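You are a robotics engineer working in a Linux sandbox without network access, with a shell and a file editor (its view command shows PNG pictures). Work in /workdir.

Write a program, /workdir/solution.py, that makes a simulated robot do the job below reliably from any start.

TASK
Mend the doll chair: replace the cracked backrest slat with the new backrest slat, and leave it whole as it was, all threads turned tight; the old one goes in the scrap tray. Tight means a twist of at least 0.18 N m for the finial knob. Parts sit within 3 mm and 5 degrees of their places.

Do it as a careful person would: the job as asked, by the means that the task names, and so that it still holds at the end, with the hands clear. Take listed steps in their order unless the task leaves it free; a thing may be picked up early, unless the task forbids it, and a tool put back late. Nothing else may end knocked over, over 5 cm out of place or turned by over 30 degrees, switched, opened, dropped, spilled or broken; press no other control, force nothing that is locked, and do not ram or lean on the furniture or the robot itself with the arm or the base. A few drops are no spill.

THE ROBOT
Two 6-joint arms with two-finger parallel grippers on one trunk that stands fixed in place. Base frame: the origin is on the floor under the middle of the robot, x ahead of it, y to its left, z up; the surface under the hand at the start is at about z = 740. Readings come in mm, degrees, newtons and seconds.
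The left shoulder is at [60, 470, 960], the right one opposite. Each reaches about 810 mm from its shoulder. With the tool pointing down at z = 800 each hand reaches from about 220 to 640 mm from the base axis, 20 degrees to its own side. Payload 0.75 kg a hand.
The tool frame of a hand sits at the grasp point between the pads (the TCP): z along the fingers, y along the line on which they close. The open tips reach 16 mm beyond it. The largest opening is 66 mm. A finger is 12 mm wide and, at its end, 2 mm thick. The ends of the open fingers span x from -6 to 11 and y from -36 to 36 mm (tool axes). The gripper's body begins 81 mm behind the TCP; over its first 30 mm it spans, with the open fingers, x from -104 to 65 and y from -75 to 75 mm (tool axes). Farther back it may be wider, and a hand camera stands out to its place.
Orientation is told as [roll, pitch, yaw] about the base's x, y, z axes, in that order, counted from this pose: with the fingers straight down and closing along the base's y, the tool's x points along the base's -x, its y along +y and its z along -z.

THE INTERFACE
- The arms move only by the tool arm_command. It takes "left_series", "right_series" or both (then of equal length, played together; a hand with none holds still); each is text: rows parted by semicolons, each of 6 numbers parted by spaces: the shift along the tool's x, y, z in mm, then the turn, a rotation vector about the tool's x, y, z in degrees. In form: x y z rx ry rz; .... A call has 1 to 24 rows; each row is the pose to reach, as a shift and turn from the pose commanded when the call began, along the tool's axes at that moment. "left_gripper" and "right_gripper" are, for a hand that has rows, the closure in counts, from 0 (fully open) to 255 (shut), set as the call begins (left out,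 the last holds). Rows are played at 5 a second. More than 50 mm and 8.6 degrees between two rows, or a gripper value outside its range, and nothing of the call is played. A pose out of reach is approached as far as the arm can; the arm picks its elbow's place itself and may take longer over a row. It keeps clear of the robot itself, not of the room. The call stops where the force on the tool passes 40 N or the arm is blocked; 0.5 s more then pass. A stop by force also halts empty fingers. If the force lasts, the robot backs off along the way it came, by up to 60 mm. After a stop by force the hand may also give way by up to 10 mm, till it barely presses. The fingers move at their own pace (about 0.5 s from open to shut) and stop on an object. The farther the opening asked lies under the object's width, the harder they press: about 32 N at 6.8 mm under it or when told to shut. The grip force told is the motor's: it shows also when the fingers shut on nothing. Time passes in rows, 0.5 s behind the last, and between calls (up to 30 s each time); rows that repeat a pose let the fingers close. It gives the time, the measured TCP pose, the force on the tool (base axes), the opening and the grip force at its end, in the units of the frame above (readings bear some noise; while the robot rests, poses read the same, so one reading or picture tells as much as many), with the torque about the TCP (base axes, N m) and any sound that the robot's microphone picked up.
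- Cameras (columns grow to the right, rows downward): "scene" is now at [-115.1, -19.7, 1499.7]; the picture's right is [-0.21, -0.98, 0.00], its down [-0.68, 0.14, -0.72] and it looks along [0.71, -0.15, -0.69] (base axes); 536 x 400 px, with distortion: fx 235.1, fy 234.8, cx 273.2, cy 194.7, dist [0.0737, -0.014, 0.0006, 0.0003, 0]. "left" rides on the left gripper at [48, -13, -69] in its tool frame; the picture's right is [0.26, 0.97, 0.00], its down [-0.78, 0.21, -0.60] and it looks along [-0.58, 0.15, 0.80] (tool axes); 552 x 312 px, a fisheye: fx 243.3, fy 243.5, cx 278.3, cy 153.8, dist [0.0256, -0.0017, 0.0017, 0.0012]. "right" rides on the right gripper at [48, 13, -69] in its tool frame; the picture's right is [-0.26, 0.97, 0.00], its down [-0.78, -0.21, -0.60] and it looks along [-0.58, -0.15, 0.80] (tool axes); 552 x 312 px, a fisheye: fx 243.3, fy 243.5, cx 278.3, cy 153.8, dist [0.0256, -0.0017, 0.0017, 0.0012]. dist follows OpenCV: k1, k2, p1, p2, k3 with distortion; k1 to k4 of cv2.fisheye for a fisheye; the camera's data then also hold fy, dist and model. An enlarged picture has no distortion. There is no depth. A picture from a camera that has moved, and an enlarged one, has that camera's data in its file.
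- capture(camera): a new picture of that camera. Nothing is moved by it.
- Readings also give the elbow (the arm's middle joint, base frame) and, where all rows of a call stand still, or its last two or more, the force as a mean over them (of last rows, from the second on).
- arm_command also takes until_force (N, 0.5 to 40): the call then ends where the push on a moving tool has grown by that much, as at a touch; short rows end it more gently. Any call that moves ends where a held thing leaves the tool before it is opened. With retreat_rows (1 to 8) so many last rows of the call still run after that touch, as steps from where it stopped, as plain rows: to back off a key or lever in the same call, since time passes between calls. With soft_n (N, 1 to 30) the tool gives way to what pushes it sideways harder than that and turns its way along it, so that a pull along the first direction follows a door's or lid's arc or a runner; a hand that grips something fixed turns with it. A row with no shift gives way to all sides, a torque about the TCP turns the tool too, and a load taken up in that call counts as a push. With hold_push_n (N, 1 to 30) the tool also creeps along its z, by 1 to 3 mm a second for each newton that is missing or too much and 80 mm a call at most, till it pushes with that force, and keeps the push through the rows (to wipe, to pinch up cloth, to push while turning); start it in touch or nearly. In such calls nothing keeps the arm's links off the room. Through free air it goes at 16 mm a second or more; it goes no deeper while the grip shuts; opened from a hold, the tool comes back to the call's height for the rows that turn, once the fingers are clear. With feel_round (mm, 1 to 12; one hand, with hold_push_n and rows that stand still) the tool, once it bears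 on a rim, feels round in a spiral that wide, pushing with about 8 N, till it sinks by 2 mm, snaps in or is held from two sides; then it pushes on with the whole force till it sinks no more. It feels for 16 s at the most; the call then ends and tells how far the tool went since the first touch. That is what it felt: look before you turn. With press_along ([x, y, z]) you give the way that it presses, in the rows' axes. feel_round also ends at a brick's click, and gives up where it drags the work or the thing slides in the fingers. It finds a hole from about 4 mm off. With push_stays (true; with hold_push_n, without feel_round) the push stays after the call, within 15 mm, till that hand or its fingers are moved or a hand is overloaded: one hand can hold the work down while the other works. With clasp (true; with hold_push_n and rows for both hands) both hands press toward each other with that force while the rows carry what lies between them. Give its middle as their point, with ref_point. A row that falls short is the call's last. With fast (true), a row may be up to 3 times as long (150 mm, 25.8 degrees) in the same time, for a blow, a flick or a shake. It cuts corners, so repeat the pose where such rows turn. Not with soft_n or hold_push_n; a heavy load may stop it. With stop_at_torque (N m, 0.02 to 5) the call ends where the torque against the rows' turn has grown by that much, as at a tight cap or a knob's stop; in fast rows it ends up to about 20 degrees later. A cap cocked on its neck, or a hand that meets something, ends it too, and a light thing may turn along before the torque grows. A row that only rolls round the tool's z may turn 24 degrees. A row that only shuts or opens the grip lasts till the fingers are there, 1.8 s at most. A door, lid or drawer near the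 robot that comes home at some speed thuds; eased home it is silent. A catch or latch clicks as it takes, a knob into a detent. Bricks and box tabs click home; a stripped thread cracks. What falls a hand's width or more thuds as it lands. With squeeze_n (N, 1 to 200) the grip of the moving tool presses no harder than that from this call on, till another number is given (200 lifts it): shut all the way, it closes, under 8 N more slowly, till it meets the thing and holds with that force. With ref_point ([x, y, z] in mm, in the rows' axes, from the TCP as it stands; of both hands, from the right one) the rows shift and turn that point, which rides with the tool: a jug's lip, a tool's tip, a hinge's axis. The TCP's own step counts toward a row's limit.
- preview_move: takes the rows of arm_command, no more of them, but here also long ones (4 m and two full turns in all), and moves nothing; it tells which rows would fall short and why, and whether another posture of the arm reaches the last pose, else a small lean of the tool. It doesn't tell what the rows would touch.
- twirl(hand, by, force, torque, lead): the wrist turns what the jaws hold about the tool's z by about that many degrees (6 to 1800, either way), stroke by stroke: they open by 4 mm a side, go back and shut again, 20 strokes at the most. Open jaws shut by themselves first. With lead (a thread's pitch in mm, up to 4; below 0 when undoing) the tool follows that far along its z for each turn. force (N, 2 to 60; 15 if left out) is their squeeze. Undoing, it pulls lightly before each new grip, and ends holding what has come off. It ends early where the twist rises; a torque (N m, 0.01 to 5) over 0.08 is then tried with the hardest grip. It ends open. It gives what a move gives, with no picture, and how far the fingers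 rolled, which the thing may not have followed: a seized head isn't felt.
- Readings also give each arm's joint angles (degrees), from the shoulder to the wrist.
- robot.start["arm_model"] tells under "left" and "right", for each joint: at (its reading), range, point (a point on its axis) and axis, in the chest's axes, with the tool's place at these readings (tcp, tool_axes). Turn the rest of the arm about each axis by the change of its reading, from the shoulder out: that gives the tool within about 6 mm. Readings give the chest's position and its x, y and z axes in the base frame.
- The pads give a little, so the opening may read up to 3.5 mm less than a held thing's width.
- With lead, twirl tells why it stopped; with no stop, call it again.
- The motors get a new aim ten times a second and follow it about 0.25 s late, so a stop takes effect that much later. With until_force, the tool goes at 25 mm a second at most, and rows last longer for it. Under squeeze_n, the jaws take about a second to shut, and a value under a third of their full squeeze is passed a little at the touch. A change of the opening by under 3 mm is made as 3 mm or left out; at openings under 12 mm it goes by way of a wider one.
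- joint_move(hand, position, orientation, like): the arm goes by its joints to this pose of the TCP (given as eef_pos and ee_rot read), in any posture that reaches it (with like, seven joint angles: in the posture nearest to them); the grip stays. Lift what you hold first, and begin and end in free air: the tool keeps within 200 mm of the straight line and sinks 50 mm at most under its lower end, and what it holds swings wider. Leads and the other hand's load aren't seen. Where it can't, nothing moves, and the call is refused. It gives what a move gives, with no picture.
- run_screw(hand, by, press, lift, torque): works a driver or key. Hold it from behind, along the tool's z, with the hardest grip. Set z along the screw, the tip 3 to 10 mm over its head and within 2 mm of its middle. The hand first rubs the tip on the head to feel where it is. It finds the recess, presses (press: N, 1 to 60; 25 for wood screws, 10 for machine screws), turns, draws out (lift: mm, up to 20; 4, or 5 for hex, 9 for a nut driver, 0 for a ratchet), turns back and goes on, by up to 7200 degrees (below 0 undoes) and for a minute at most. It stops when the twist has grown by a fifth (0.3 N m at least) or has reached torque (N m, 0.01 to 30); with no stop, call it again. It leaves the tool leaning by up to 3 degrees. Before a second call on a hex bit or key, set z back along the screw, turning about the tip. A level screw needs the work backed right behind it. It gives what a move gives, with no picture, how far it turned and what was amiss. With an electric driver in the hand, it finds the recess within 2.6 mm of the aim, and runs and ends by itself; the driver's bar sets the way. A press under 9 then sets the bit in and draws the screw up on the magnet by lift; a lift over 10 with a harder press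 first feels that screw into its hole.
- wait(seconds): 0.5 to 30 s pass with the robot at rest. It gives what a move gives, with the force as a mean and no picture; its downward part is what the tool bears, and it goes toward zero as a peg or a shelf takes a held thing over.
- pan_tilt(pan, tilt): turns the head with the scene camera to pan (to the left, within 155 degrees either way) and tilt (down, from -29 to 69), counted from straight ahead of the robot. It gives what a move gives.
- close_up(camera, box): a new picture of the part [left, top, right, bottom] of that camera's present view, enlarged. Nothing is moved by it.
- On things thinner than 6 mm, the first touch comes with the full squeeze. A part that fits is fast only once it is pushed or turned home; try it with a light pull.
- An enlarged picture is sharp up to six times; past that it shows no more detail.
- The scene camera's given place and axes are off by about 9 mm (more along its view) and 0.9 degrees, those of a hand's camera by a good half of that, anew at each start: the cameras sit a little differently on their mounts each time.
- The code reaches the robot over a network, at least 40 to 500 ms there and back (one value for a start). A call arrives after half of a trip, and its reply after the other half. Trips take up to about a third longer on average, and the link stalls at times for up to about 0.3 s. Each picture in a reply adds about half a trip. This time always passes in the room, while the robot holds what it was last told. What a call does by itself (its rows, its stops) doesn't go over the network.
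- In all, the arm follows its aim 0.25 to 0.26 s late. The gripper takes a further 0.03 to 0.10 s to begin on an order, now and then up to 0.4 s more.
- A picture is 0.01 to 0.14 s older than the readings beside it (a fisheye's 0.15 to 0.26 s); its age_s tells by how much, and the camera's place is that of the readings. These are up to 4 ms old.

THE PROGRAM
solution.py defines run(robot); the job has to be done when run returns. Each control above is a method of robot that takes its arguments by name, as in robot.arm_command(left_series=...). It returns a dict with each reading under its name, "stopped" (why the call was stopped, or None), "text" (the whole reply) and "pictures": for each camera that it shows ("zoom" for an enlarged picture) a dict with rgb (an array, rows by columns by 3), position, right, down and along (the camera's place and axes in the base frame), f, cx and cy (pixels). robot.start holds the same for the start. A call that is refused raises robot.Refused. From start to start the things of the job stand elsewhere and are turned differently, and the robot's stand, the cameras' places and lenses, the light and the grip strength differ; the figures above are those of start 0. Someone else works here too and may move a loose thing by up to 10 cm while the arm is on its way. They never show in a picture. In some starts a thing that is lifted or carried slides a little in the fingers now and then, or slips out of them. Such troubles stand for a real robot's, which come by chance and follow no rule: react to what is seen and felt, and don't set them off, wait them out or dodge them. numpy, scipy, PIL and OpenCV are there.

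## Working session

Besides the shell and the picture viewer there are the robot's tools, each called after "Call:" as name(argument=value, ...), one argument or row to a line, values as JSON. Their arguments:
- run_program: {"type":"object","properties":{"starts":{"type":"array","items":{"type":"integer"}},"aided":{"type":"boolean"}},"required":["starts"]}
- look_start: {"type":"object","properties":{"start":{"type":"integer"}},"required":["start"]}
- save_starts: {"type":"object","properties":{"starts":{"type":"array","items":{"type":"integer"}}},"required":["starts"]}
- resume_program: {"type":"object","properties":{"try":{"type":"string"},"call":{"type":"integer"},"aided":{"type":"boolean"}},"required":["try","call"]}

Start 0 reads:
time: 0.0
left_eef_pos: [285.0, 55.7, 1130.4]
left_ee_rot: [1.1, 0.6, -0.2]
left_ft_force: [0.1, -0.4, -0.2]
left_torque: [0.01, -0.02, -0.05]
left_opening: 66.0
left_finger_force: 0.1
left_joint angles: [61.5, 35.2, 0.0, 22.8, 0.0, 123.4, 61.3]
left_elbow: [165.8, 275.1, 1170.9]
right_eef_pos: [298.4, -191.2, 1162.1]
right_ee_rot: [-0.7, 0.7, 0.2]
right_ft_force: [-0.3, 0.1, -0.5]
right_torque: [-0.01, 0.0, 0.01]
right_opening: 66.0
right_finger_force: 0.1
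right_joint angles: [49.5, 6.1, 0.0, 62.4, 0.1, 112.5, 49.3]
right_elbow: [119.1, -401.1, 1251.9]
chest position: [-0.1, 0.1, 960.1]
chest axes: [[1.0, 0.0, 0.0], [0.0, 1.0, 0.0], [0.0, 0.0, 1.0]]
head pan, tilt: [-12.1, 43.7]
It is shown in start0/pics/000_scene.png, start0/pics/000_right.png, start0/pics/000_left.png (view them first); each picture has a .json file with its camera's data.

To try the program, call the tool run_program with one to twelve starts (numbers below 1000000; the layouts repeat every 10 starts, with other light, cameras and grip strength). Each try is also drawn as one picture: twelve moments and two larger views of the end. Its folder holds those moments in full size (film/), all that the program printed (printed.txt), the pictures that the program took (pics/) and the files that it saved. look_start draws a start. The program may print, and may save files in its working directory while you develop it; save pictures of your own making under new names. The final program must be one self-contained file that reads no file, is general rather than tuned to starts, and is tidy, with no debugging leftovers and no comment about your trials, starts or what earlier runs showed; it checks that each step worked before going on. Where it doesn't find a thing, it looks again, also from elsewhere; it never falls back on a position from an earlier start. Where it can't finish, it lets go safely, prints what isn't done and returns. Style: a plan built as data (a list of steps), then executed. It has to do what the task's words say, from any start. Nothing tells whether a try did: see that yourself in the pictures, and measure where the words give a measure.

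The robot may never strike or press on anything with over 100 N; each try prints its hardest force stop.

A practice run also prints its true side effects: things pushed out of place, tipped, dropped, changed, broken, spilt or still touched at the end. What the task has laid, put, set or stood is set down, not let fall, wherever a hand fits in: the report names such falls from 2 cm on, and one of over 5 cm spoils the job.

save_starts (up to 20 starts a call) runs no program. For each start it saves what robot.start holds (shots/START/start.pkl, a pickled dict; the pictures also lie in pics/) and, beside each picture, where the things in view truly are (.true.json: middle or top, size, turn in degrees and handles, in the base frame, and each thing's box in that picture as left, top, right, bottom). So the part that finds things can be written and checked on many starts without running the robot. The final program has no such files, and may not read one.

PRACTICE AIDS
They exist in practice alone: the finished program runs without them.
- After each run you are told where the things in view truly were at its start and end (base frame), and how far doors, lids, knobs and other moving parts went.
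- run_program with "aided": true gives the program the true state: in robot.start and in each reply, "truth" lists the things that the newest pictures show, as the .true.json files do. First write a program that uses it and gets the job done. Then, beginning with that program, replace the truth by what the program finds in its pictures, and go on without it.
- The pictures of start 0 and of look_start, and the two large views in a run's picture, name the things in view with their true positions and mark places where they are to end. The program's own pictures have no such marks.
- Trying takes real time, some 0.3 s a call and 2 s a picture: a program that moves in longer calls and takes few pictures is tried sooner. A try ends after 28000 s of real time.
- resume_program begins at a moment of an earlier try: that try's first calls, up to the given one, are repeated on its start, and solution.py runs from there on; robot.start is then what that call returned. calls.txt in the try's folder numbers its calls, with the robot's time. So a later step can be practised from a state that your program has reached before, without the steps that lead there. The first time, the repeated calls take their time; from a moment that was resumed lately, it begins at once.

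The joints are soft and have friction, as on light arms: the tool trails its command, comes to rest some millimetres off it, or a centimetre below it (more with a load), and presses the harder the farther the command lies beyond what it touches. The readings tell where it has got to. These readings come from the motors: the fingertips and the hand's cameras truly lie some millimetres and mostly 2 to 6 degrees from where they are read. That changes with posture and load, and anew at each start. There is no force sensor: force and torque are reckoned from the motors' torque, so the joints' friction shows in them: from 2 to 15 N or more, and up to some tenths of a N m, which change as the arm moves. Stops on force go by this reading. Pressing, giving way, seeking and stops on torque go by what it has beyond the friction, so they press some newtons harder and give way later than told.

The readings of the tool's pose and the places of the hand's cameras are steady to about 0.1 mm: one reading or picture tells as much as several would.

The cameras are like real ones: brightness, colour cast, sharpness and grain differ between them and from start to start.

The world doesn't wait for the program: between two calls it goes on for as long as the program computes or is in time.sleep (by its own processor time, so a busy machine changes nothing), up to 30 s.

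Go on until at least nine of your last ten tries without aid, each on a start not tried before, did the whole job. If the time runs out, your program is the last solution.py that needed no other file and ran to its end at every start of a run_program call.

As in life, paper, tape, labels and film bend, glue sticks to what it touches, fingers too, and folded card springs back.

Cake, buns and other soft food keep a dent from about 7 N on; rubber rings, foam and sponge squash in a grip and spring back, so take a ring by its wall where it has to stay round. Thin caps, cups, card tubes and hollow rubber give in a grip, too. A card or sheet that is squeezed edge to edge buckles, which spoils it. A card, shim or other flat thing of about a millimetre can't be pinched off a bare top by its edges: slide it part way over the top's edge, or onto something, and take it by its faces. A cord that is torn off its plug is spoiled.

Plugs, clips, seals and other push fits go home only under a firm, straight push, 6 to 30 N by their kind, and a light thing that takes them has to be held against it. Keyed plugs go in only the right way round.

```bash
cd /workdir; ls -laR . | head -50; cat start0/pics/*.json; nproc; python3 -c "import cv2, scipy, numpy; print(cv2.__version__, scipy.__version__, numpy.__version__)"
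```

```text
.:
total 16
drwxr-xr-x  4 agent agent 4096 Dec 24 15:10 .
drwxr-xr-x 22 root  root  4096 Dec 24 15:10 ..
drwxr-xr-x  2 agent agent 4096 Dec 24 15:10 pics
drwxr-xr-x  3 agent agent 4096 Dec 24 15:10 start0

./pics:
total 8
drwxr-xr-x 2 agent agent 4096 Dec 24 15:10 .
drwxr-xr-x 4 agent agent 4096 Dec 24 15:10 ..

./start0:
total 12
drwxr-xr-x 3 agent agent 4096 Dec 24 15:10 .
drwxr-xr-x 4 agent agent 4096 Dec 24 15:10 ..
drwxr-xr-x 2 agent agent 4096 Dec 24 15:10 pics

./start0/pics:
total 780
drwxr-xr-x 2 agent agent   4096 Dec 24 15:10 .
drwxr-xr-x 3 agent agent   4096 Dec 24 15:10 ..
-rw-r--r-- 1 agent agent    269 Jan  1  1970 000_left.json
-rw-r--r-- 1 agent agent 258187 Jan  1  1970 000_left.png
-rw-r--r-- 1 agent agent    272 Jan  1  1970 000_right.json
-rw-r--r-- 1 agent agent 222890 Jan  1  1970 000_right.png
-rw-r--r-- 1 agent agent    275 Jan  1  1970 000_scene.json
-rw-r--r-- 1 agent agent 289985 Jan  1  1970 000_scene.png
{"position": [237.8, 41.8, 1200.0], "right": [-0.254, 0.967, 0.0211], "down": [0.7828, 0.1926, 0.5916], "along": [0.5681, 0.1668, -0.8059], "f": 243.3, "cx": 278.3, "cy": 153.8, "fy": 243.5, "dist": [0.0256, -0.0017, 0.0017, 0.0012], "model": "fisheye", "age_s": 0.227}{"position": [251.4, -177.4, 1231.2], "right": [0.252, 0.9676, -0.0166], "down": [0.784, -0.1941, 0.5896], "along": [0.5673, -0.1616, -0.8075], "f": 243.3, "cx": 278.3, "cy": 153.8, "fy": 243.5, "dist": [0.0256, -0.0017, 0.0017, 0.0012], "model": "fisheye", "age_s": 0.19}{"position": [-115.1, -19.7, 1499.7], "right": [-0.2097, -0.9778, 0.0], "down": [-0.6756, 0.1449, -0.7229], "along": [0.7068, -0.1516, -0.6909], "f": 235.1, "cx": 273.2, "cy": 194.7, "fy": 234.8, "dist": [0.0737, -0.014, 0.0006, 0.0003, 0], "model": "radial", "age_s": 0.078}2
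4.12.0 1.16.1 2.3.5
```

View /workdir/start0/pics/000_scene.png

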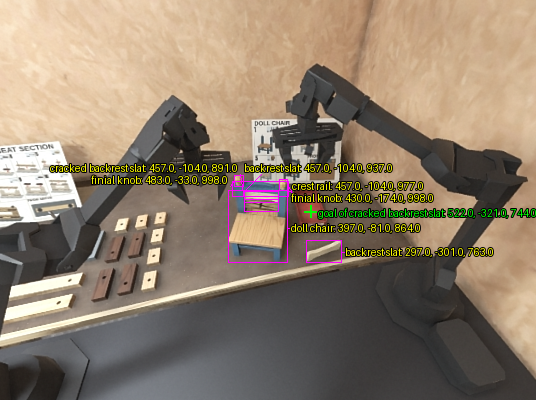

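View /workdir/start0/pics/000_right.png

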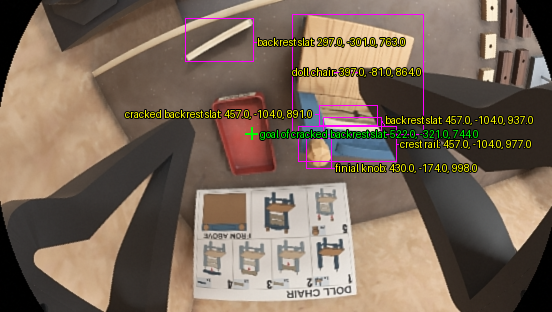

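View /workdir/start0/pics/000_left.png

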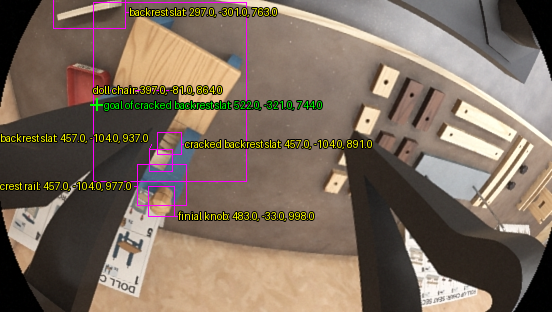

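Call:
save_starts(
  starts=[0,1,2,3,4,5,6,7,8,9,10,11,12,13,14,15,16,17,18,19],
)

```text
shots/0: start.pkl, pics/000_scene.true.json, pics/000_right.true.json, pics/000_left.true.json
shots/1: start.pkl, pics/000_scene.true.json, pics/000_right.true.json, pics/000_left.true.json
shots/2: start.pkl, pics/000_scene.true.json, pics/000_right.true.json, pics/000_left.true.json
shots/3: start.pkl, pics/000_scene.true.json, pics/000_right.true.json, pics/000_left.true.json
shots/4: start.pkl, pics/000_scene.true.json, pics/000_right.true.json, pics/000_left.true.json
shots/5: start.pkl, pics/000_scene.true.json, pics/000_right.true.json, pics/000_left.true.json
shots/6: start.pkl, pics/000_scene.true.json, pics/000_right.true.json, pics/000_left.true.json
shots/7: start.pkl, pics/000_scene.true.json, pics/000_right.true.json, pics/000_left.true.json
shots/8: start.pkl, pics/000_scene.true.json, pics/000_right.true.json, pics/000_left.true.json
shots/9: start.pkl, pics/000_scene.true.json, pics/000_right.true.json, pics/000_left.true.json
shots/10: start.pkl, pics/000_scene.true.json, pics/000_right.true.json, pics/000_left.true.json
shots/11: start.pkl, pics/000_scene.true.json, pics/000_right.true.json, pics/000_left.true.json
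shots/12: start.pkl, pics/000_scene.true.json, pics/000_right.true.json, pics/000_left.true.json
shots/13: start.pkl, pics/000_scene.true.json, pics/000_right.true.json, pics/000_left.true.json
shots/14: start.pkl, pics/000_scene.true.json, pics/000_right.true.json, pics/000_left.true.json
shots/15: start.pkl, pics/000_scene.true.json, pics/000_right.true.json, pics/000_left.true.json
shots/16: start.pkl, pics/000_scene.true.json, pics/000_right.true.json, pics/000_left.true.json
shots/17: start.pkl, pics/000_scene.true.json, pics/000_right.true.json, pics/000_left.true.json
shots/18: start.pkl, pics/000_scene.true.json, pics/000_right.true.json, pics/000_left.true.json
shots/19: start.pkl, pics/000_scene.true.json, pics/000_right.true.json, pics/000_left.true.json
```

```bash
cd /workdir; ls -R shots/0; cat shots/0/pics/000_scene.true.json; echo; python3 -c "
import pickle
d=pickle.load(open('shots/0/start.pkl','rb'))
for k,v in d.items():
    if k=='pictures':
        for c,p in v.items(): print(c,{a:(b if a!='rgb' else b.shape) for a,b in p.items()})
    else: print(k,':',v)
"
```

```text
shots/0:
pics
start.pkl

shots/0/pics:
000_left.json
000_left.png
000_left.true.json
000_right.json
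000_right.png
000_right.true.json
000_scene.json
000_scene.png
000_scene.true.json
{"time_s": 0.0, "things": [{"name": "doll chair", "centre": [397.0, -81.0, 864.0], "size": [184.0, 156.0, 249.0], "yaw": -111.0, "tilt": 0, "foot_top_z": [740.0, 989.0], "box": [228, 190, 287, 262]}, {"name": "backrest slat", "centre": [297.0, -301.0, 763.0], "size": [136.0, 12.0, 46.0], "yaw": -79.0, "tilt": 0, "foot_top_z": [740.0, 786.0], "box": [306, 240, 341, 262]}, {"name": "backrest slat", "centre": [457.0, -104.0, 937.0], "size": [136.0, 12.0, 46.0], "yaw": -111.0, "tilt": 0, "foot_top_z": [914.0, 960.0], "box": [244, 191, 278, 202]}, {"name": "crest rail", "centre": [457.0, -104.0, 977.0], "size": [188.0, 28.0, 32.0], "yaw": -111.0, "tilt": 0, "foot_top_z": [961.0, 992.0], "box": [232, 181, 288, 196]}, {"name": "finial knob", "centre": [483.0, -33.0, 998.0], "size": [28.0, 28.0, 34.0], "yaw": -111.0, "tilt": 0, "foot_top_z": [981.0, 1015.0], "box": [234, 175, 243, 186]}, {"name": "finial knob", "centre": [430.0, -174.0, 998.0], "size": [28.0, 28.0, 34.0], "yaw": -111.0, "tilt": 0, "foot_top_z": [981.0, 1015.0], "box": [279, 179, 287, 190]}, {"name": "cracked backrest slat", "centre": [457.0, -104.0, 891.0], "size": [136.0, 12.0, 46.0], "yaw": -111.0, "tilt": 0, "foot_top_z": [868.0, 914.0], "box": [244, 199, 278, 211]}, {"name": "doll scrap", "top": [522.0, -321.0, 744.0], "size": [104.0, 194.0], "yaw": -97.0}]}
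stopped : None
text : time: 0.0
left_eef_pos: [285.0, 55.7, 1130.4]
left_ee_rot: [1.1, 0.6, -0.2]
left_ft_force: [0.1, -0.4, -0.2]
left_torque: [0.01, -0.02, -0.05]
left_opening: 66.0
left_finger_force: 0.1
left_joint angles: [61.5, 35.2, 0.0, 22.8, 0.0, 123.4, 61.3]
left_elbow: [165.8, 275.1, 1170.9]
right_eef_pos: [298.4, -191.2, 1162.1]
right_ee_rot: [-0.7, 0.7, 0.2]
right_ft_force: [-0.3, 0.1, -0.5]
right_torque: [-0.01, 0.0, 0.01]
right_opening: 66.0
right_finger_force: 0.1
right_joint angles: [49.5, 6.1, 0.0, 62.4, 0.1, 112.5, 49.3]
right_elbow: [119.1, -401.1, 1251.9]
chest position: [-0.1, 0.1, 960.1]
chest axes: [[1.0, 0.0, 0.0], [0.0, 1.0, 0.0], [0.0, 0.0, 1.0]]
head pan, tilt: [-12.1, 43.7]
time : 0.0
left_eef_pos : [285.0, 55.7, 1130.4]
left_ee_rot : [1.1, 0.6, -0.2]
left_ft_force : [0.1, -0.4, -0.2]
left_torque : [0.01, -0.02, -0.05]
left_opening : 66.0
left_finger_force : 0.1
left_joint angles : [61.5, 35.2, 0.0, 22.8, 0.0, 123.4, 61.3]
left_elbow : [165.8, 275.1, 1170.9]
right_eef_pos : [298.4, -191.2, 1162.1]
right_ee_rot : [-0.7, 0.7, 0.2]
right_ft_force : [-0.3, 0.1, -0.5]
right_torque : [-0.01, 0.0, 0.01]
right_opening : 66.0
right_finger_force : 0.1
right_joint angles : [49.5, 6.1, 0.0, 62.4, 0.1, 112.5, 49.3]
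right_elbow : [119.1, -401.1, 1251.9]
chest position : [-0.1, 0.1, 960.1]
chest axes : [[1.0, 0.0, 0.0], [0.0, 1.0, 0.0], [0.0, 0.0, 1.0]]
head pan, tilt : [-12.1, 43.7]
scene {'position': array([-115.1,  -19.7, 1499.7]), 'right': array([-0.2097, -0.9778,  0.    ]), 'down': array([-0.6756,  0.1449, -0.7229]), 'along': array([ 0.7068, -0.1516, -0.6909]), 'f': 235.1, 'cx': 273.2, 'cy': 194.7, 'fy': 234.8, 'dist': array([ 0.0737, -0.014 ,  0.0006,  0.0003,  0.    ]), 'model': 'radial', 'age_s': 0.078, 'rgb': (400, 536, 3)}
right {'position': array([ 251.4, -177.4, 1231.2]), 'right': array([ 0.252 ,  0.9676, -0.0166]), 'down': array([ 0.784 , -0.1941,  0.5896]), 'along': array([ 0.5673, -0.1616, -0.8075]), 'f': 243.3, 'cx': 278.3, 'cy': 153.8, 'fy': 243.5, 'dist': array([ 0.0256, -0.0017,  0.0017,  0.0012]), 'model': 'fisheye', 'age_s': 0.19, 'rgb': (312, 552, 3)}
left {'position': array([ 237.8,   41.8, 1200. ]), 'right': array([-0.254 ,  0.967 ,  0.0211]), 'down': array([0.7828, 0.1926, 0.5916]), 'along': array([ 0.5681,  0.1668, -0.8059]), 'f': 243.3, 'cx': 278.3, 'cy': 153.8, 'fy': 243.5, 'dist': array([ 0.0256, -0.0017,  0.0017,  0.0012]), 'model': 'fisheye', 'age_s': 0.227, 'rgb': (312, 552, 3)}
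arm_model : {'left': {'at': [61.5, 35.19, 0.0, 22.75, 0.03, 123.35, 61.29], 'range': [[-175.0, 175.0], [-104.0, 70.0], [0.0, 0.0], [2.0, 178.0], [-175.0, 175.0], [-105.0, 126.0], [-175.0, 175.0]], 'point': [[60.0, 470.0, -48.1], [60.0, 470.0, 0.0], [60.0, 470.0, 0.0], [165.7, 275.3, 210.8], [246.6, 126.3, 317.0], [287.1, 51.9, 370.1], [285.9, 53.9, 265.4]], 'axis': [[0.0, 0.0, -1.0], [0.8788, 0.4772, 0.0], [0.0, 0.0, 0.0], [0.8788, 0.4772, 0.0], [-0.4044, 0.7448, -0.5308], [0.879, 0.4769, -0.0005], [0.0112, -0.0197, 0.9997]], 'slides': [False, False, False, False, False, False, False], 'tcp': [284.9, 55.8, 170.4], 'tool_axes': [[-0.9999, 0.003, 0.0105], [0.0032, 0.9998, 0.0196], [-0.0104, 0.0197, -0.9998]]}, 'right': {'at': [49.46, 6.14, 0.0, 62.37, 0.07, 112.54, 49.27], 'range': [[-175.0, 175.0], [-104.0, 70.0], [0.0, 0.0], [2.0, 178.0], [-175.0, 175.0], [-105.0, 126.0], [-175.0, 175.0]], 'point': [[60.0, -470.0, -48.0], [60.0, -470.0, 0.0], [60.0, -470.0, 0.0], [119.4, -400.6, 291.9], [240.3, -259.2, 365.2], [300.8, -188.5, 401.8], [299.5, -189.9, 297.1]], 'axis': [[0.0, 0.0, 1.0], [-0.7599, 0.65, 0.0], [0.0, 0.0, 0.0], [-0.7599, 0.65, 0.0], [0.6048, 0.7071, 0.3664], [-0.7602, 0.6497, 0.0012], [-0.0127, -0.0131, -0.9998]], 'slides': [False, False, False, False, False, False, False], 'tcp': [298.3, -191.1, 202.1], 'tool_axes': [[-0.9999, -0.0028, 0.012], [-0.003, 0.9999, -0.0131], [-0.0119, -0.0131, -0.9998]]}}
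```

```bash
cd /workdir; python3 -c "
import json,pickle
for s in range(20):
    d=pickle.load(open(f'shots/{s}/start.pkl','rb'))
    print('---',s,d['left_eef_pos'],d['right_eef_pos'],d['head pan, tilt'],d['chest position'], d['arm_model']['left']['point'][1], d['pictures']['scene']['position'])
    seen=set()
    for c in ['scene','left','right']:
        t=json.load(open(f'shots/{s}/pics/000_{c}.true.json'))
        for th in t['things']:
            key=(th['name'],tuple(th.get('centre',th.get('top'))))
            if key in seen: continue
            seen.add(key)
            print('  ',th['name'],th.get('centre',th.get('top')),th['size'],th['yaw'],th.get('tilt'),th.get('foot_top_z'))
"
```

```text
--- 0 [285.0, 55.7, 1130.4] [298.4, -191.2, 1162.1] [-12.1, 43.7] [-0.1, 0.1, 960.1] [60.0, 470.0, 0.0] [-115.1  -19.7 1499.7]
   doll chair [397.0, -81.0, 864.0] [184.0, 156.0, 249.0] -111.0 0 [740.0, 989.0]
   backrest slat [297.0, -301.0, 763.0] [136.0, 12.0, 46.0] -79.0 0 [740.0, 786.0]
   backrest slat [457.0, -104.0, 937.0] [136.0, 12.0, 46.0] -111.0 0 [914.0, 960.0]
   crest rail [457.0, -104.0, 977.0] [188.0, 28.0, 32.0] -111.0 0 [961.0, 992.0]
   finial knob [483.0, -33.0, 998.0] [28.0, 28.0, 34.0] -111.0 0 [981.0, 1015.0]
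   finial knob [430.0, -174.0, 998.0] [28.0, 28.0, 34.0] -111.0 0 [981.0, 1015.0]
   cracked backrest slat [457.0, -104.0, 891.0] [136.0, 12.0, 46.0] -111.0 0 [868.0, 914.0]
   doll scrap [522.0, -321.0, 744.0] [104.0, 194.0] -97.0 None None
--- 1 [280.1, 75.3, 1131.2] [283.2, -213.2, 1132.4] [-10.3, 49.7] [-0.2, 0.1, 959.9] [60.0, 470.0, 0.0] [-122.8  -15.3 1492.8]
   doll chair [382.0, -89.0, 864.0] [184.0, 156.0, 249.0] -58.0 0 [740.0, 989.0]
   backrest slat [338.0, -323.0, 763.0] [136.0, 12.0, 46.0] -64.0 0 [740.0, 786.0]
   backrest slat [437.0, -56.0, 937.0] [136.0, 12.0, 46.0] -58.0 0 [914.0, 960.0]
   crest rail [437.0, -56.0, 977.0] [188.0, 28.0, 32.0] -58.0 0 [961.0, 992.0]
   finial knob [397.0, 8.0, 998.0] [28.0, 28.0, 34.0] -58.0 0 [981.0, 1015.0]
   finial knob [476.0, -120.0, 998.0] [28.0, 28.0, 34.0] -58.0 0 [981.0, 1015.0]
   cracked backrest slat [437.0, -56.0, 891.0] [136.0, 12.0, 46.0] -58.0 0 [868.0, 914.0]
   doll scrap [503.0, -326.0, 744.0] [104.0, 194.0] -82.0 None None
   short spacer [322.0, 302.0, 750.0] [60.0, 38.0, 20.0] 0.0 0 [740.0, 760.0]
--- 2 [396.3, 471.3, 1123.6] [293.6, -197.9, 1131.6] [-27.4, 48.4] [0.1, 0.0, 959.9] [60.0, 470.0, 0.0] [-129.8  -40.  1494.7]
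   doll chair [387.0, -103.0, 864.0] [184.0, 156.0, 249.0] -80.0 0 [740.0, 989.0]
   backrest slat [318.0, -327.0, 763.0] [136.0, 12.0, 46.0] -103.0 0 [740.0, 786.0]
   backrest slat [450.0, -92.0, 937.0] [136.0, 12.0, 46.0] -80.0 0 [914.0, 960.0]
   crest rail [450.0, -92.0, 977.0] [188.0, 28.0, 32.0] -80.0 0 [961.0, 992.0]
   finial knob [437.0, -18.0, 998.0] [28.0, 28.0, 34.0] -80.0 0 [981.0, 1015.0]
   finial knob [463.0, -166.0, 998.0] [28.0, 28.0, 34.0] -80.0 0 [981.0, 1015.0]
   cracked backrest slat [450.0, -92.0, 891.0] [136.0, 12.0, 46.0] -80.0 0 [868.0, 914.0]
   doll scrap [478.0, -355.0, 744.0] [104.0, 194.0] -55.0 None None
   long spacer [346.0, 444.0, 750.0] [100.0, 38.0, 20.0] 1.0 0 [740.0, 760.0]
   long spacer [482.0, 443.0, 750.0] [100.0, 38.0, 20.0] 179.0 0 [740.0, 760.0]
   long spacer [348.0, 373.0, 750.0] [100.0, 38.0, 20.0] -180.0 0 [740.0, 760.0]
   long spacer [484.0, 372.0, 750.0] [100.0, 38.0, 20.0] -1.0 0 [740.0, 760.0]
   short spacer [414.0, 301.0, 750.0] [60.0, 38.0, 20.0] 2.0 0 [740.0, 760.0]
   short spacer [322.0, 302.0, 750.0] [60.0, 38.0, 20.0] 0.0 0 [740.0, 760.0]
   seat slat [382.0, 666.0, 750.0] [300.0, 38.0, 20.0] -90.0 0 [740.0, 760.0]
   short spacer [594.0, 443.0, 750.0] [60.0, 38.0, 20.0] 0.0 0 [740.0, 760.0]
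--- 3 [300.1, 470.0, 1155.8] [289.0, -204.3, 1132.5] [-5.6, 48.5] [0.1, -0.2, 960.0] [60.0, 470.0, 0.0] [-120.6   -8.4 1494.6]
   doll chair [361.0, -61.0, 864.0] [184.0, 156.0, 249.0] -87.0 0 [740.0, 989.0]
   backrest slat [361.0, -267.0, 763.0] [136.0, 12.0, 46.0] -56.0 0 [740.0, 786.0]
   backrest slat [425.0, -58.0, 937.0] [136.0, 12.0, 46.0] -87.0 0 [914.0, 960.0]
   crest rail [425.0, -58.0, 977.0] [188.0, 28.0, 32.0] -87.0 0 [961.0, 992.0]
   finial knob [421.0, 16.0, 998.0] [28.0, 28.0, 34.0] -87.0 0 [981.0, 1015.0]
   finial knob [428.0, -133.0, 998.0] [28.0, 28.0, 34.0] -87.0 0 [981.0, 1015.0]
   cracked backrest slat [425.0, -58.0, 891.0] [136.0, 12.0, 46.0] -87.0 0 [868.0, 914.0]
   doll scrap [537.0, -359.0, 744.0] [104.0, 194.0] -124.0 None None
   long spacer [346.0, 444.0, 750.0] [100.0, 38.0, 20.0] 1.0 0 [740.0, 760.0]
   long spacer [348.0, 373.0, 750.0] [100.0, 38.0, 20.0] -180.0 0 [740.0, 760.0]
   short spacer [322.0, 302.0, 750.0] [60.0, 38.0, 20.0] 0.0 0 [740.0, 760.0]
   long spacer [482.0, 443.0, 750.0] [100.0, 38.0, 20.0] 179.0 0 [740.0, 760.0]
--- 4 [300.4, 471.3, 1156.1] [284.9, -211.0, 1132.1] [-23.9, 44.0] [0.0, 0.2, 960.0] [60.0, 470.0, 0.0] [-123.5  -36.9 1501.7]
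   doll chair [387.0, -49.0, 864.0] [184.0, 156.0, 249.0] -115.0 0 [740.0, 989.0]
   backrest slat [341.0, -322.0, 763.0] [136.0, 12.0, 46.0] -59.0 0 [740.0, 786.0]
   backrest slat [445.0, -76.0, 937.0] [136.0, 12.0, 46.0] -115.0 0 [914.0, 960.0]
   crest rail [445.0, -76.0, 977.0] [188.0, 28.0, 32.0] -115.0 0 [961.0, 992.0]
   finial knob [477.0, -8.0, 998.0] [28.0, 28.0, 34.0] -115.0 0 [981.0, 1015.0]
   finial knob [413.0, -144.0, 998.0] [28.0, 28.0, 34.0] -115.0 0 [981.0, 1015.0]
   cracked backrest slat [445.0, -76.0, 891.0] [136.0, 12.0, 46.0] -115.0 0 [868.0, 914.0]
   doll scrap [508.0, -354.0, 744.0] [104.0, 194.0] -99.0 None None
   long spacer [346.0, 444.0, 750.0] [100.0, 38.0, 20.0] 1.0 0 [740.0, 760.0]
   long spacer [348.0, 373.0, 750.0] [100.0, 38.0, 20.0] -180.0 0 [740.0, 760.0]
   short spacer [322.0, 302.0, 750.0] [60.0, 38.0, 20.0] 0.0 0 [740.0, 760.0]
   long spacer [482.0, 443.0, 750.0] [100.0, 38.0, 20.0] 179.0 0 [740.0, 760.0]
--- 5 [282.7, 64.6, 1130.6] [322.6, -267.2, 1132.5] [-23.4, 50.5] [0.1, 0.2, 960.0] [60.0, 470.0, 0.0] [-129.3  -33.6 1491.6]
   doll chair [420.0, -95.0, 864.0] [184.0, 156.0, 249.0] -89.0 0 [740.0, 989.0]
   backrest slat [308.0, -325.0, 763.0] [136.0, 12.0, 46.0] -85.0 0 [740.0, 786.0]
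   backrest slat [484.0, -94.0, 937.0] [136.0, 12.0, 46.0] -89.0 0 [914.0, 960.0]
   crest rail [484.0, -94.0, 977.0] [188.0, 28.0, 32.0] -89.0 0 [961.0, 992.0]
   finial knob [482.0, -19.0, 998.0] [28.0, 28.0, 34.0] -89.0 0 [981.0, 1015.0]
   finial knob [485.0, -169.0, 998.0] [28.0, 28.0, 34.0] -89.0 0 [981.0, 1015.0]
   cracked backrest slat [484.0, -94.0, 891.0] [136.0, 12.0, 46.0] -89.0 0 [868.0, 914.0]
   doll scrap [530.0, -344.0, 744.0] [104.0, 194.0] -107.0 None None
   scrap tray [530.0, -344.0, 755.0] [110.0, 200.0, 30.0] -107.0 0 [740.0, 770.0]
--- 6 [300.2, 471.0, 1155.9] [350.1, -324.1, 1133.1] [-22.0, 57.9] [0.0, 0.0, 959.9] [60.0, 470.0, 0.0] [-136.7  -28.6 1481.2]
   doll chair [360.0, -76.0, 864.0] [184.0, 156.0, 249.0] -98.0 0 [740.0, 989.0]
   backrest slat [297.0, -308.0, 763.0] [136.0, 12.0, 46.0] -70.0 0 [740.0, 786.0]
   backrest slat [423.0, -85.0, 937.0] [136.0, 12.0, 46.0] -98.0 0 [914.0, 960.0]
   crest rail [423.0, -85.0, 977.0] [188.0, 28.0, 32.0] -98.0 0 [961.0, 992.0]
   finial knob [434.0, -11.0, 998.0] [28.0, 28.0, 34.0] -98.0 0 [981.0, 1015.0]
   finial knob [413.0, -159.0, 998.0] [28.0, 28.0, 34.0] -98.0 0 [981.0, 1015.0]
   cracked backrest slat [423.0, -85.0, 891.0] [136.0, 12.0, 46.0] -98.0 0 [868.0, 914.0]
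   doll scrap [481.0, -325.0, 744.0] [104.0, 194.0] -71.0 None None
   long spacer [346.0, 444.0, 750.0] [100.0, 38.0, 20.0] 1.0 0 [740.0, 760.0]
   scrap tray [481.0, -325.0, 755.0] [110.0, 200.0, 30.0] -71.0 0 [740.0, 770.0]
   long spacer [348.0, 373.0, 750.0] [100.0, 38.0, 20.0] -180.0 0 [740.0, 760.0]
   short spacer [322.0, 302.0, 750.0] [60.0, 38.0, 20.0] 0.0 0 [740.0, 760.0]
   long spacer [482.0, 443.0, 750.0] [100.0, 38.0, 20.0] 179.0 0 [740.0, 760.0]
--- 7 [300.2, 469.0, 1156.1] [274.8, -223.0, 1132.6] [-12.4, 56.9] [0.1, -0.0, 960.1] [60.0, 470.0, 0.0] [-131.7  -16.6 1482.5]
   doll chair [394.0, -81.0, 864.0] [184.0, 156.0, 249.0] -67.0 0 [740.0, 989.0]
   backrest slat [332.0, -313.0, 763.0] [136.0, 12.0, 46.0] -88.0 0 [740.0, 786.0]
   backrest slat [453.0, -55.0, 937.0] [136.0, 12.0, 46.0] -67.0 0 [914.0, 960.0]
   crest rail [453.0, -55.0, 977.0] [188.0, 28.0, 32.0] -67.0 0 [961.0, 992.0]
   finial knob [423.0, 13.0, 998.0] [28.0, 28.0, 34.0] -67.0 0 [981.0, 1015.0]
   finial knob [482.0, -124.0, 998.0] [28.0, 28.0, 34.0] -67.0 0 [981.0, 1015.0]
   cracked backrest slat [453.0, -55.0, 891.0] [136.0, 12.0, 46.0] -67.0 0 [868.0, 914.0]
   doll scrap [481.0, -308.0, 744.0] [104.0, 194.0] -79.0 None None
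   long spacer [346.0, 444.0, 750.0] [100.0, 38.0, 20.0] 1.0 0 [740.0, 760.0]
   long spacer [348.0, 373.0, 750.0] [100.0, 38.0, 20.0] -180.0 0 [740.0, 760.0]
   scrap tray [481.0, -308.0, 755.0] [110.0, 200.0, 30.0] -79.0 0 [740.0, 770.0]
   short spacer [322.0, 302.0, 750.0] [60.0, 38.0, 20.0] 0.0 0 [740.0, 760.0]
   long spacer [482.0, 443.0, 750.0] [100.0, 38.0, 20.0] 179.0 0 [740.0, 760.0]
--- 8 [300.2, 469.1, 1156.1] [321.1, -268.6, 1132.4] [-19.1, 54.6] [-0.0, -0.0, 959.9] [60.0, 470.0, 0.0] [-131.5  -26.2 1485.8]
   doll chair [412.0, -93.0, 864.0] [184.0, 156.0, 249.0] -107.0 0 [740.0, 989.0]
   backrest slat [309.0, -315.0, 763.0] [136.0, 12.0, 46.0] -96.0 0 [740.0, 786.0]
   backrest slat [474.0, -112.0, 937.0] [136.0, 12.0, 46.0] -107.0 0 [914.0, 960.0]
   crest rail [474.0, -112.0, 977.0] [188.0, 28.0, 32.0] -107.0 0 [961.0, 992.0]
   finial knob [495.0, -40.0, 998.0] [28.0, 28.0, 34.0] -107.0 0 [981.0, 1015.0]
   finial knob [452.0, -183.0, 998.0] [28.0, 28.0, 34.0] -107.0 0 [981.0, 1015.0]
   cracked backrest slat [474.0, -112.0, 891.0] [136.0, 12.0, 46.0] -107.0 0 [868.0, 914.0]
   doll scrap [477.0, -303.0, 744.0] [104.0, 194.0] -98.0 None None
   long spacer [346.0, 444.0, 750.0] [100.0, 38.0, 20.0] 1.0 0 [740.0, 760.0]
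   scrap tray [477.0, -303.0, 755.0] [110.0, 200.0, 30.0] -98.0 0 [740.0, 770.0]
   long spacer [348.0, 373.0, 750.0] [100.0, 38.0, 20.0] -180.0 0 [740.0, 760.0]
   short spacer [322.0, 302.0, 750.0] [60.0, 38.0, 20.0] 0.0 0 [740.0, 760.0]
   long spacer [482.0, 443.0, 750.0] [100.0, 38.0, 20.0] 179.0 0 [740.0, 760.0]
--- 9 [284.7, 56.5, 1130.8] [291.5, -202.0, 1132.1] [-25.4, 58.0] [0.1, 0.1, 960.0] [60.0, 470.0, 0.0] [-138.6  -32.4 1481. ]
   doll chair [365.0, -66.0, 864.0] [184.0, 156.0, 249.0] -80.0 0 [740.0, 989.0]
   backrest slat [305.0, -254.0, 763.0] [136.0, 12.0, 46.0] -104.0 0 [740.0, 786.0]
   backrest slat [428.0, -56.0, 937.0] [136.0, 12.0, 46.0] -80.0 0 [914.0, 960.0]
   crest rail [428.0, -56.0, 977.0] [188.0, 28.0, 32.0] -80.0 0 [961.0, 992.0]
   finial knob [415.0, 18.0, 998.0] [28.0, 28.0, 34.0] -80.0 0 [981.0, 1015.0]
   finial knob [440.0, -130.0, 998.0] [28.0, 28.0, 34.0] -80.0 0 [981.0, 1015.0]
   cracked backrest slat [428.0, -56.0, 891.0] [136.0, 12.0, 46.0] -80.0 0 [868.0, 914.0]
   doll scrap [486.0, -326.0, 744.0] [104.0, 194.0] -95.0 None None
   scrap tray [486.0, -326.0, 755.0] [110.0, 200.0, 30.0] -95.0 0 [740.0, 770.0]
--- 10 [300.0, 469.7, 1155.9] [278.1, -219.1, 1132.5] [-22.3, 52.7] [0.2, -0.0, 960.0] [60.0, 470.0, 0.0] [-130.9  -31.3 1488.4]
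   doll chair [397.0, -81.0, 864.0] [184.0, 156.0, 249.0] -111.0 0 [740.0, 989.0]
   backrest slat [297.0, -301.0, 763.0] [136.0, 12.0, 46.0] -79.0 0 [740.0, 786.0]
   backrest slat [457.0, -103.0, 937.0] [136.0, 12.0, 46.0] -111.0 0 [914.0, 960.0]
   crest rail [457.0, -103.0, 977.0] [188.0, 28.0, 32.0] -111.0 0 [961.0, 992.0]
   finial knob [483.0, -33.0, 998.0] [28.0, 28.0, 34.0] -111.0 0 [981.0, 1015.0]
   finial knob [430.0, -174.0, 998.0] [28.0, 28.0, 34.0] -111.0 0 [981.0, 1015.0]
   cracked backrest slat [457.0, -103.0, 891.0] [136.0, 12.0, 46.0] -111.0 0 [868.0, 914.0]
   doll scrap [522.0, -321.0, 744.0] [104.0, 194.0] -97.0 None None
   long spacer [346.0, 444.0, 750.0] [100.0, 38.0, 20.0] 1.0 0 [740.0, 760.0]
   long spacer [348.0, 373.0, 750.0] [100.0, 38.0, 20.0] -180.0 0 [740.0, 760.0]
   short spacer [322.0, 302.0, 750.0] [60.0, 38.0, 20.0] 0.0 0 [740.0, 760.0]
   long spacer [482.0, 443.0, 750.0] [100.0, 38.0, 20.0] 179.0 0 [740.0, 760.0]
--- 11 [283.4, 62.0, 1130.9] [284.9, -211.1, 1158.5] [-5.4, 42.9] [0.1, -0.1, 960.2] [60.0, 470.0, 0.0] [-115.1   -8.7 1503.3]
   doll chair [382.0, -89.0, 864.0] [184.0, 156.0, 249.0] -58.0 0 [740.0, 989.0]
   backrest slat [338.0, -323.0, 763.0] [136.0, 12.0, 46.0] -64.0 0 [740.0, 786.0]
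   backrest slat [437.0, -56.0, 937.0] [136.0, 12.0, 46.0] -58.0 0 [914.0, 960.0]
   crest rail [437.0, -56.0, 977.0] [188.0, 28.0, 32.0] -58.0 0 [961.0, 992.0]
   finial knob [397.0, 8.0, 998.0] [28.0, 28.0, 34.0] -58.0 0 [981.0, 1015.0]
   finial knob [476.0, -120.0, 998.0] [28.0, 28.0, 34.0] -58.0 0 [981.0, 1015.0]
   cracked backrest slat [437.0, -56.0, 891.0] [136.0, 12.0, 46.0] -58.0 0 [868.0, 914.0]
   doll scrap [503.0, -326.0, 744.0] [104.0, 194.0] -82.0 None None
--- 12 [284.2, 55.7, 1130.3] [311.0, -280.2, 1132.5] [-9.3, 41.4] [0.2, 0.0, 959.9] [60.0, 470.0, 0.0] [-114.6  -15.2 1505.8]
   doll chair [387.0, -103.0, 864.0] [184.0, 156.0, 249.0] -80.0 0 [740.0, 989.0]
   backrest slat [318.0, -327.0, 763.0] [136.0, 12.0, 46.0] -103.0 0 [740.0, 786.0]
   backrest slat [450.0, -92.0, 937.0] [136.0, 12.0, 46.0] -80.0 0 [914.0, 960.0]
   crest rail [450.0, -92.0, 977.0] [188.0, 28.0, 32.0] -80.0 0 [961.0, 992.0]
   finial knob [437.0, -18.0, 998.0] [28.0, 28.0, 34.0] -80.0 0 [981.0, 1015.0]
   finial knob [463.0, -166.0, 998.0] [28.0, 28.0, 34.0] -80.0 0 [981.0, 1015.0]
   cracked backrest slat [450.0, -92.0, 891.0] [136.0, 12.0, 46.0] -80.0 0 [868.0, 914.0]
   doll scrap [478.0, -355.0, 744.0] [104.0, 194.0] -55.0 None None
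   scrap tray [478.0, -355.0, 755.0] [110.0, 200.0, 30.0] -55.0 0 [740.0, 770.0]
--- 13 [300.1, 470.2, 1155.7] [298.2, -190.0, 1132.0] [-8.1, 46.0] [-0.1, -0.1, 959.9] [60.0, 470.0, 0.0] [-118.5  -12.7 1498.4]
   doll chair [361.0, -61.0, 864.0] [184.0, 156.0, 249.0] -87.0 0 [740.0, 989.0]
   backrest slat [361.0, -267.0, 763.0] [136.0, 12.0, 46.0] -56.0 0 [740.0, 786.0]
   backrest slat [425.0, -58.0, 937.0] [136.0, 12.0, 46.0] -87.0 0 [914.0, 960.0]
   crest rail [425.0, -58.0, 977.0] [188.0, 28.0, 32.0] -87.0 0 [961.0, 992.0]
   finial knob [421.0, 16.0, 998.0] [28.0, 28.0, 34.0] -87.0 0 [981.0, 1015.0]
   finial knob [428.0, -133.0, 998.0] [28.0, 28.0, 34.0] -87.0 0 [981.0, 1015.0]
   cracked backrest slat [425.0, -58.0, 891.0] [136.0, 12.0, 46.0] -87.0 0 [868.0, 914.0]
   doll scrap [537.0, -359.0, 744.0] [104.0, 194.0] -124.0 None None
   long spacer [346.0, 444.0, 750.0] [100.0, 38.0, 20.0] 1.0 0 [740.0, 760.0]
   long spacer [348.0, 373.0, 750.0] [100.0, 38.0, 20.0] -180.0 0 [740.0, 760.0]
   short spacer [322.0, 302.0, 750.0] [60.0, 38.0, 20.0] 0.0 0 [740.0, 760.0]
   long spacer [482.0, 443.0, 750.0] [100.0, 38.0, 20.0] 179.0 0 [740.0, 760.0]
--- 14 [396.6, 471.5, 1124.3] [303.7, -182.0, 1131.5] [-19.9, 45.0] [0.1, 0.1, 960.0] [60.0, 470.0, 0.0] [-122.   -30.7 1500. ]
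   doll chair [387.0, -49.0, 864.0] [184.0, 156.0, 249.0] -115.0 0 [740.0, 989.0]
   backrest slat [341.0, -322.0, 763.0] [136.0, 12.0, 46.0] -59.0 0 [740.0, 786.0]
   backrest slat [445.0, -76.0, 937.0] [136.0, 12.0, 46.0] -115.0 0 [914.0, 960.0]
   crest rail [445.0, -76.0, 977.0] [188.0, 28.0, 32.0] -115.0 0 [961.0, 992.0]
   finial knob [477.0, -8.0, 998.0] [28.0, 28.0, 34.0] -115.0 0 [981.0, 1015.0]
   finial knob [413.0, -144.0, 998.0] [28.0, 28.0, 34.0] -115.0 0 [981.0, 1015.0]
   cracked backrest slat [445.0, -76.0, 891.0] [136.0, 12.0, 46.0] -115.0 0 [868.0, 914.0]
   doll scrap [508.0, -354.0, 744.0] [104.0, 194.0] -99.0 None None
   long spacer [346.0, 444.0, 750.0] [100.0, 38.0, 20.0] 1.0 0 [740.0, 760.0]
   long spacer [482.0, 443.0, 750.0] [100.0, 38.0, 20.0] 179.0 0 [740.0, 760.0]
   long spacer [348.0, 373.0, 750.0] [100.0, 38.0, 20.0] -180.0 0 [740.0, 760.0]
   long spacer [484.0, 372.0, 750.0] [100.0, 38.0, 20.0] -1.0 0 [740.0, 760.0]
   short spacer [414.0, 301.0, 750.0] [60.0, 38.0, 20.0] 2.0 0 [740.0, 760.0]
   short spacer [322.0, 302.0, 750.0] [60.0, 38.0, 20.0] 0.0 0 [740.0, 760.0]
   seat slat [382.0, 666.0, 750.0] [300.0, 38.0, 20.0] -90.0 0 [740.0, 760.0]
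   short spacer [594.0, 443.0, 750.0] [60.0, 38.0, 20.0] 0.0 0 [740.0, 760.0]
--- 15 [300.2, 469.0, 1156.0] [282.7, -214.2, 1132.4] [-10.1, 42.7] [0.0, -0.2, 959.9] [60.0, 470.0, 0.0] [-115.9  -16.2 1503.7]
   doll chair [420.0, -95.0, 864.0] [184.0, 156.0, 249.0] -89.0 0 [740.0, 989.0]
   backrest slat [308.0, -325.0, 763.0] [136.0, 12.0, 46.0] -85.0 0 [740.0, 786.0]
   backrest slat [484.0, -94.0, 937.0] [136.0, 12.0, 46.0] -89.0 0 [914.0, 960.0]
   crest rail [484.0, -94.0, 977.0] [188.0, 28.0, 32.0] -89.0 0 [961.0, 992.0]
   finial knob [482.0, -19.0, 998.0] [28.0, 28.0, 34.0] -89.0 0 [981.0, 1015.0]
   finial knob [485.0, -169.0, 998.0] [28.0, 28.0, 34.0] -89.0 0 [981.0, 1015.0]
   cracked backrest slat [484.0, -94.0, 891.0] [136.0, 12.0, 46.0] -89.0 0 [868.0, 914.0]
   doll scrap [530.0, -344.0, 744.0] [104.0, 194.0] -107.0 None None
   long spacer [346.0, 444.0, 750.0] [100.0, 38.0, 20.0] 1.0 0 [740.0, 760.0]
   long spacer [348.0, 373.0, 750.0] [100.0, 38.0, 20.0] -180.0 0 [740.0, 760.0]
   short spacer [322.0, 302.0, 750.0] [60.0, 38.0, 20.0] 0.0 0 [740.0, 760.0]
   long spacer [482.0, 443.0, 750.0] [100.0, 38.0, 20.0] 179.0 0 [740.0, 760.0]
--- 16 [300.5, 471.2, 1155.3] [286.6, -209.4, 1132.4] [-32.0, 46.5] [-0.1, 0.2, 959.9] [60.0, 470.0, 0.0] [-131.7  -47.1 1497.6]
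   doll chair [360.0, -76.0, 864.0] [184.0, 156.0, 249.0] -98.0 0 [740.0, 989.0]
   backrest slat [296.0, -308.0, 763.0] [136.0, 12.0, 46.0] -70.0 0 [740.0, 786.0]
   backrest slat [423.0, -85.0, 937.0] [136.0, 12.0, 46.0] -98.0 0 [914.0, 960.0]
   crest rail [423.0, -85.0, 977.0] [188.0, 28.0, 32.0] -98.0 0 [961.0, 992.0]
   finial knob [434.0, -11.0, 998.0] [28.0, 28.0, 34.0] -98.0 0 [981.0, 1015.0]
   finial knob [413.0, -159.0, 998.0] [28.0, 28.0, 34.0] -98.0 0 [981.0, 1015.0]
   cracked backrest slat [423.0, -85.0, 891.0] [136.0, 12.0, 46.0] -98.0 0 [868.0, 914.0]
   doll scrap [481.0, -325.0, 744.0] [104.0, 194.0] -71.0 None None
   long spacer [346.0, 444.0, 750.0] [100.0, 38.0, 20.0] 1.0 0 [740.0, 760.0]
   long spacer [348.0, 373.0, 750.0] [100.0, 38.0, 20.0] -180.0 0 [740.0, 760.0]
   short spacer [322.0, 302.0, 750.0] [60.0, 38.0, 20.0] 0.0 0 [740.0, 760.0]
   long spacer [482.0, 443.0, 750.0] [100.0, 38.0, 20.0] 179.0 0 [740.0, 760.0]
   scrap tray [481.0, -325.0, 755.0] [110.0, 200.0, 30.0] -71.0 0 [740.0, 770.0]
--- 17 [396.5, 468.6, 1123.7] [300.2, -187.2, 1132.3] [-1.3, 46.6] [0.2, -0.0, 960.1] [60.0, 470.0, 0.0] [-118.2   -2.  1497.6]
   doll chair [394.0, -81.0, 864.0] [184.0, 156.0, 249.0] -67.0 0 [740.0, 989.0]
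   backrest slat [332.0, -313.0, 763.0] [136.0, 12.0, 46.0] -88.0 0 [740.0, 786.0]
   backrest slat [453.0, -55.0, 937.0] [136.0, 12.0, 46.0] -67.0 0 [914.0, 960.0]
   crest rail [453.0, -55.0, 977.0] [188.0, 28.0, 32.0] -67.0 0 [961.0, 992.0]
   finial knob [423.0, 13.0, 998.0] [28.0, 28.0, 34.0] -67.0 0 [981.0, 1015.0]
   finial knob [482.0, -124.0, 998.0] [28.0, 28.0, 34.0] -67.0 0 [981.0, 1015.0]
   cracked backrest slat [453.0, -55.0, 891.0] [136.0, 12.0, 46.0] -67.0 0 [868.0, 914.0]
   doll scrap [481.0, -308.0, 744.0] [104.0, 194.0] -79.0 None None
   long spacer [346.0, 444.0, 750.0] [100.0, 38.0, 20.0] 1.0 0 [740.0, 760.0]
   long spacer [482.0, 443.0, 750.0] [100.0, 38.0, 20.0] 179.0 0 [740.0, 760.0]
   long spacer [348.0, 373.0, 750.0] [100.0, 38.0, 20.0] -180.0 0 [740.0, 760.0]
   long spacer [484.0, 372.0, 750.0] [100.0, 38.0, 20.0] -1.0 0 [740.0, 760.0]
   short spacer [414.0, 301.0, 750.0] [60.0, 38.0, 20.0] 2.0 0 [740.0, 760.0]
   short spacer [322.0, 302.0, 750.0] [60.0, 38.0, 20.0] 0.0 0 [740.0, 760.0]
   seat slat [382.0, 666.0, 750.0] [300.0, 38.0, 20.0] -90.0 0 [740.0, 760.0]
   short spacer [594.0, 443.0, 750.0] [60.0, 38.0, 20.0] 0.0 0 [740.0, 760.0]
--- 18 [300.0, 469.1, 1156.2] [276.4, -221.8, 1132.3] [-27.8, 47.4] [-0.2, -0.1, 960.1] [60.0, 470.0, 0.0] [-129.1  -41.  1496.2]
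   doll chair [412.0, -93.0, 864.0] [184.0, 156.0, 249.0] -107.0 0 [740.0, 989.0]
   backrest slat [309.0, -315.0, 763.0] [136.0, 12.0, 46.0] -96.0 0 [740.0, 786.0]
   backrest slat [474.0, -112.0, 937.0] [136.0, 12.0, 46.0] -107.0 0 [914.0, 960.0]
   crest rail [474.0, -112.0, 977.0] [188.0, 28.0, 32.0] -107.0 0 [961.0, 992.0]
   finial knob [495.0, -40.0, 998.0] [28.0, 28.0, 34.0] -107.0 0 [981.0, 1015.0]
   finial knob [452.0, -183.0, 998.0] [28.0, 28.0, 34.0] -107.0 0 [981.0, 1015.0]
   cracked backrest slat [474.0, -112.0, 891.0] [136.0, 12.0, 46.0] -107.0 0 [868.0, 914.0]
   doll scrap [477.0, -303.0, 744.0] [104.0, 194.0] -98.0 None None
   long spacer [346.0, 444.0, 750.0] [100.0, 38.0, 20.0] 1.0 0 [740.0, 760.0]
   long spacer [348.0, 373.0, 750.0] [100.0, 38.0, 20.0] -180.0 0 [740.0, 760.0]
   short spacer [322.0, 302.0, 750.0] [60.0, 38.0, 20.0] 0.0 0 [740.0, 760.0]
   scrap tray [477.0, -303.0, 755.0] [110.0, 200.0, 30.0] -98.0 0 [740.0, 770.0]
   long spacer [482.0, 443.0, 750.0] [100.0, 38.0, 20.0] 179.0 0 [740.0, 760.0]
--- 19 [300.5, 469.9, 1156.3] [278.9, -219.1, 1132.7] [2.4, 43.0] [0.1, -0.1, 960.1] [60.0, 470.0, 0.0] [-114.9    3.9 1503.2]
   doll chair [365.0, -66.0, 864.0] [184.0, 156.0, 249.0] -80.0 0 [740.0, 989.0]
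   backrest slat [305.0, -254.0, 763.0] [136.0, 12.0, 46.0] -104.0 0 [740.0, 786.0]
   backrest slat [428.0, -56.0, 937.0] [136.0, 12.0, 46.0] -80.0 0 [914.0, 960.0]
   crest rail [428.0, -56.0, 977.0] [188.0, 28.0, 32.0] -80.0 0 [961.0, 992.0]
   finial knob [415.0, 18.0, 998.0] [28.0, 28.0, 34.0] -80.0 0 [981.0, 1015.0]
   finial knob [440.0, -130.0, 998.0] [28.0, 28.0, 34.0] -80.0 0 [981.0, 1015.0]
   cracked backrest slat [428.0, -56.0, 891.0] [136.0, 12.0, 46.0] -80.0 0 [868.0, 914.0]
   doll scrap [486.0, -326.0, 744.0] [104.0, 194.0] -95.0 None None
   long spacer [346.0, 444.0, 750.0] [100.0, 38.0, 20.0] 1.0 0 [740.0, 760.0]
   long spacer [348.0, 373.0, 750.0] [100.0, 38.0, 20.0] -180.0 0 [740.0, 760.0]
   short spacer [322.0, 302.0, 750.0] [60.0, 38.0, 20.0] 0.0 0 [740.0, 760.0]
   long spacer [482.0, 443.0, 750.0] [100.0, 38.0, 20.0] 179.0 0 [740.0, 760.0]
```

```bash
cd /workdir; python3 -c "
import pickle,numpy as np
from PIL import Image
ims=[pickle.load(open(f'shots/{s}/start.pkl','rb'))['pictures']['scene']['rgb'] for s in range(12)]
rows=[np.hstack(ims[i*3:i*3+3]) for i in range(4)]
Image.fromarray(np.vstack(rows)).save('pics/sheet_scene.png')
"
```

```text
(no output)
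```

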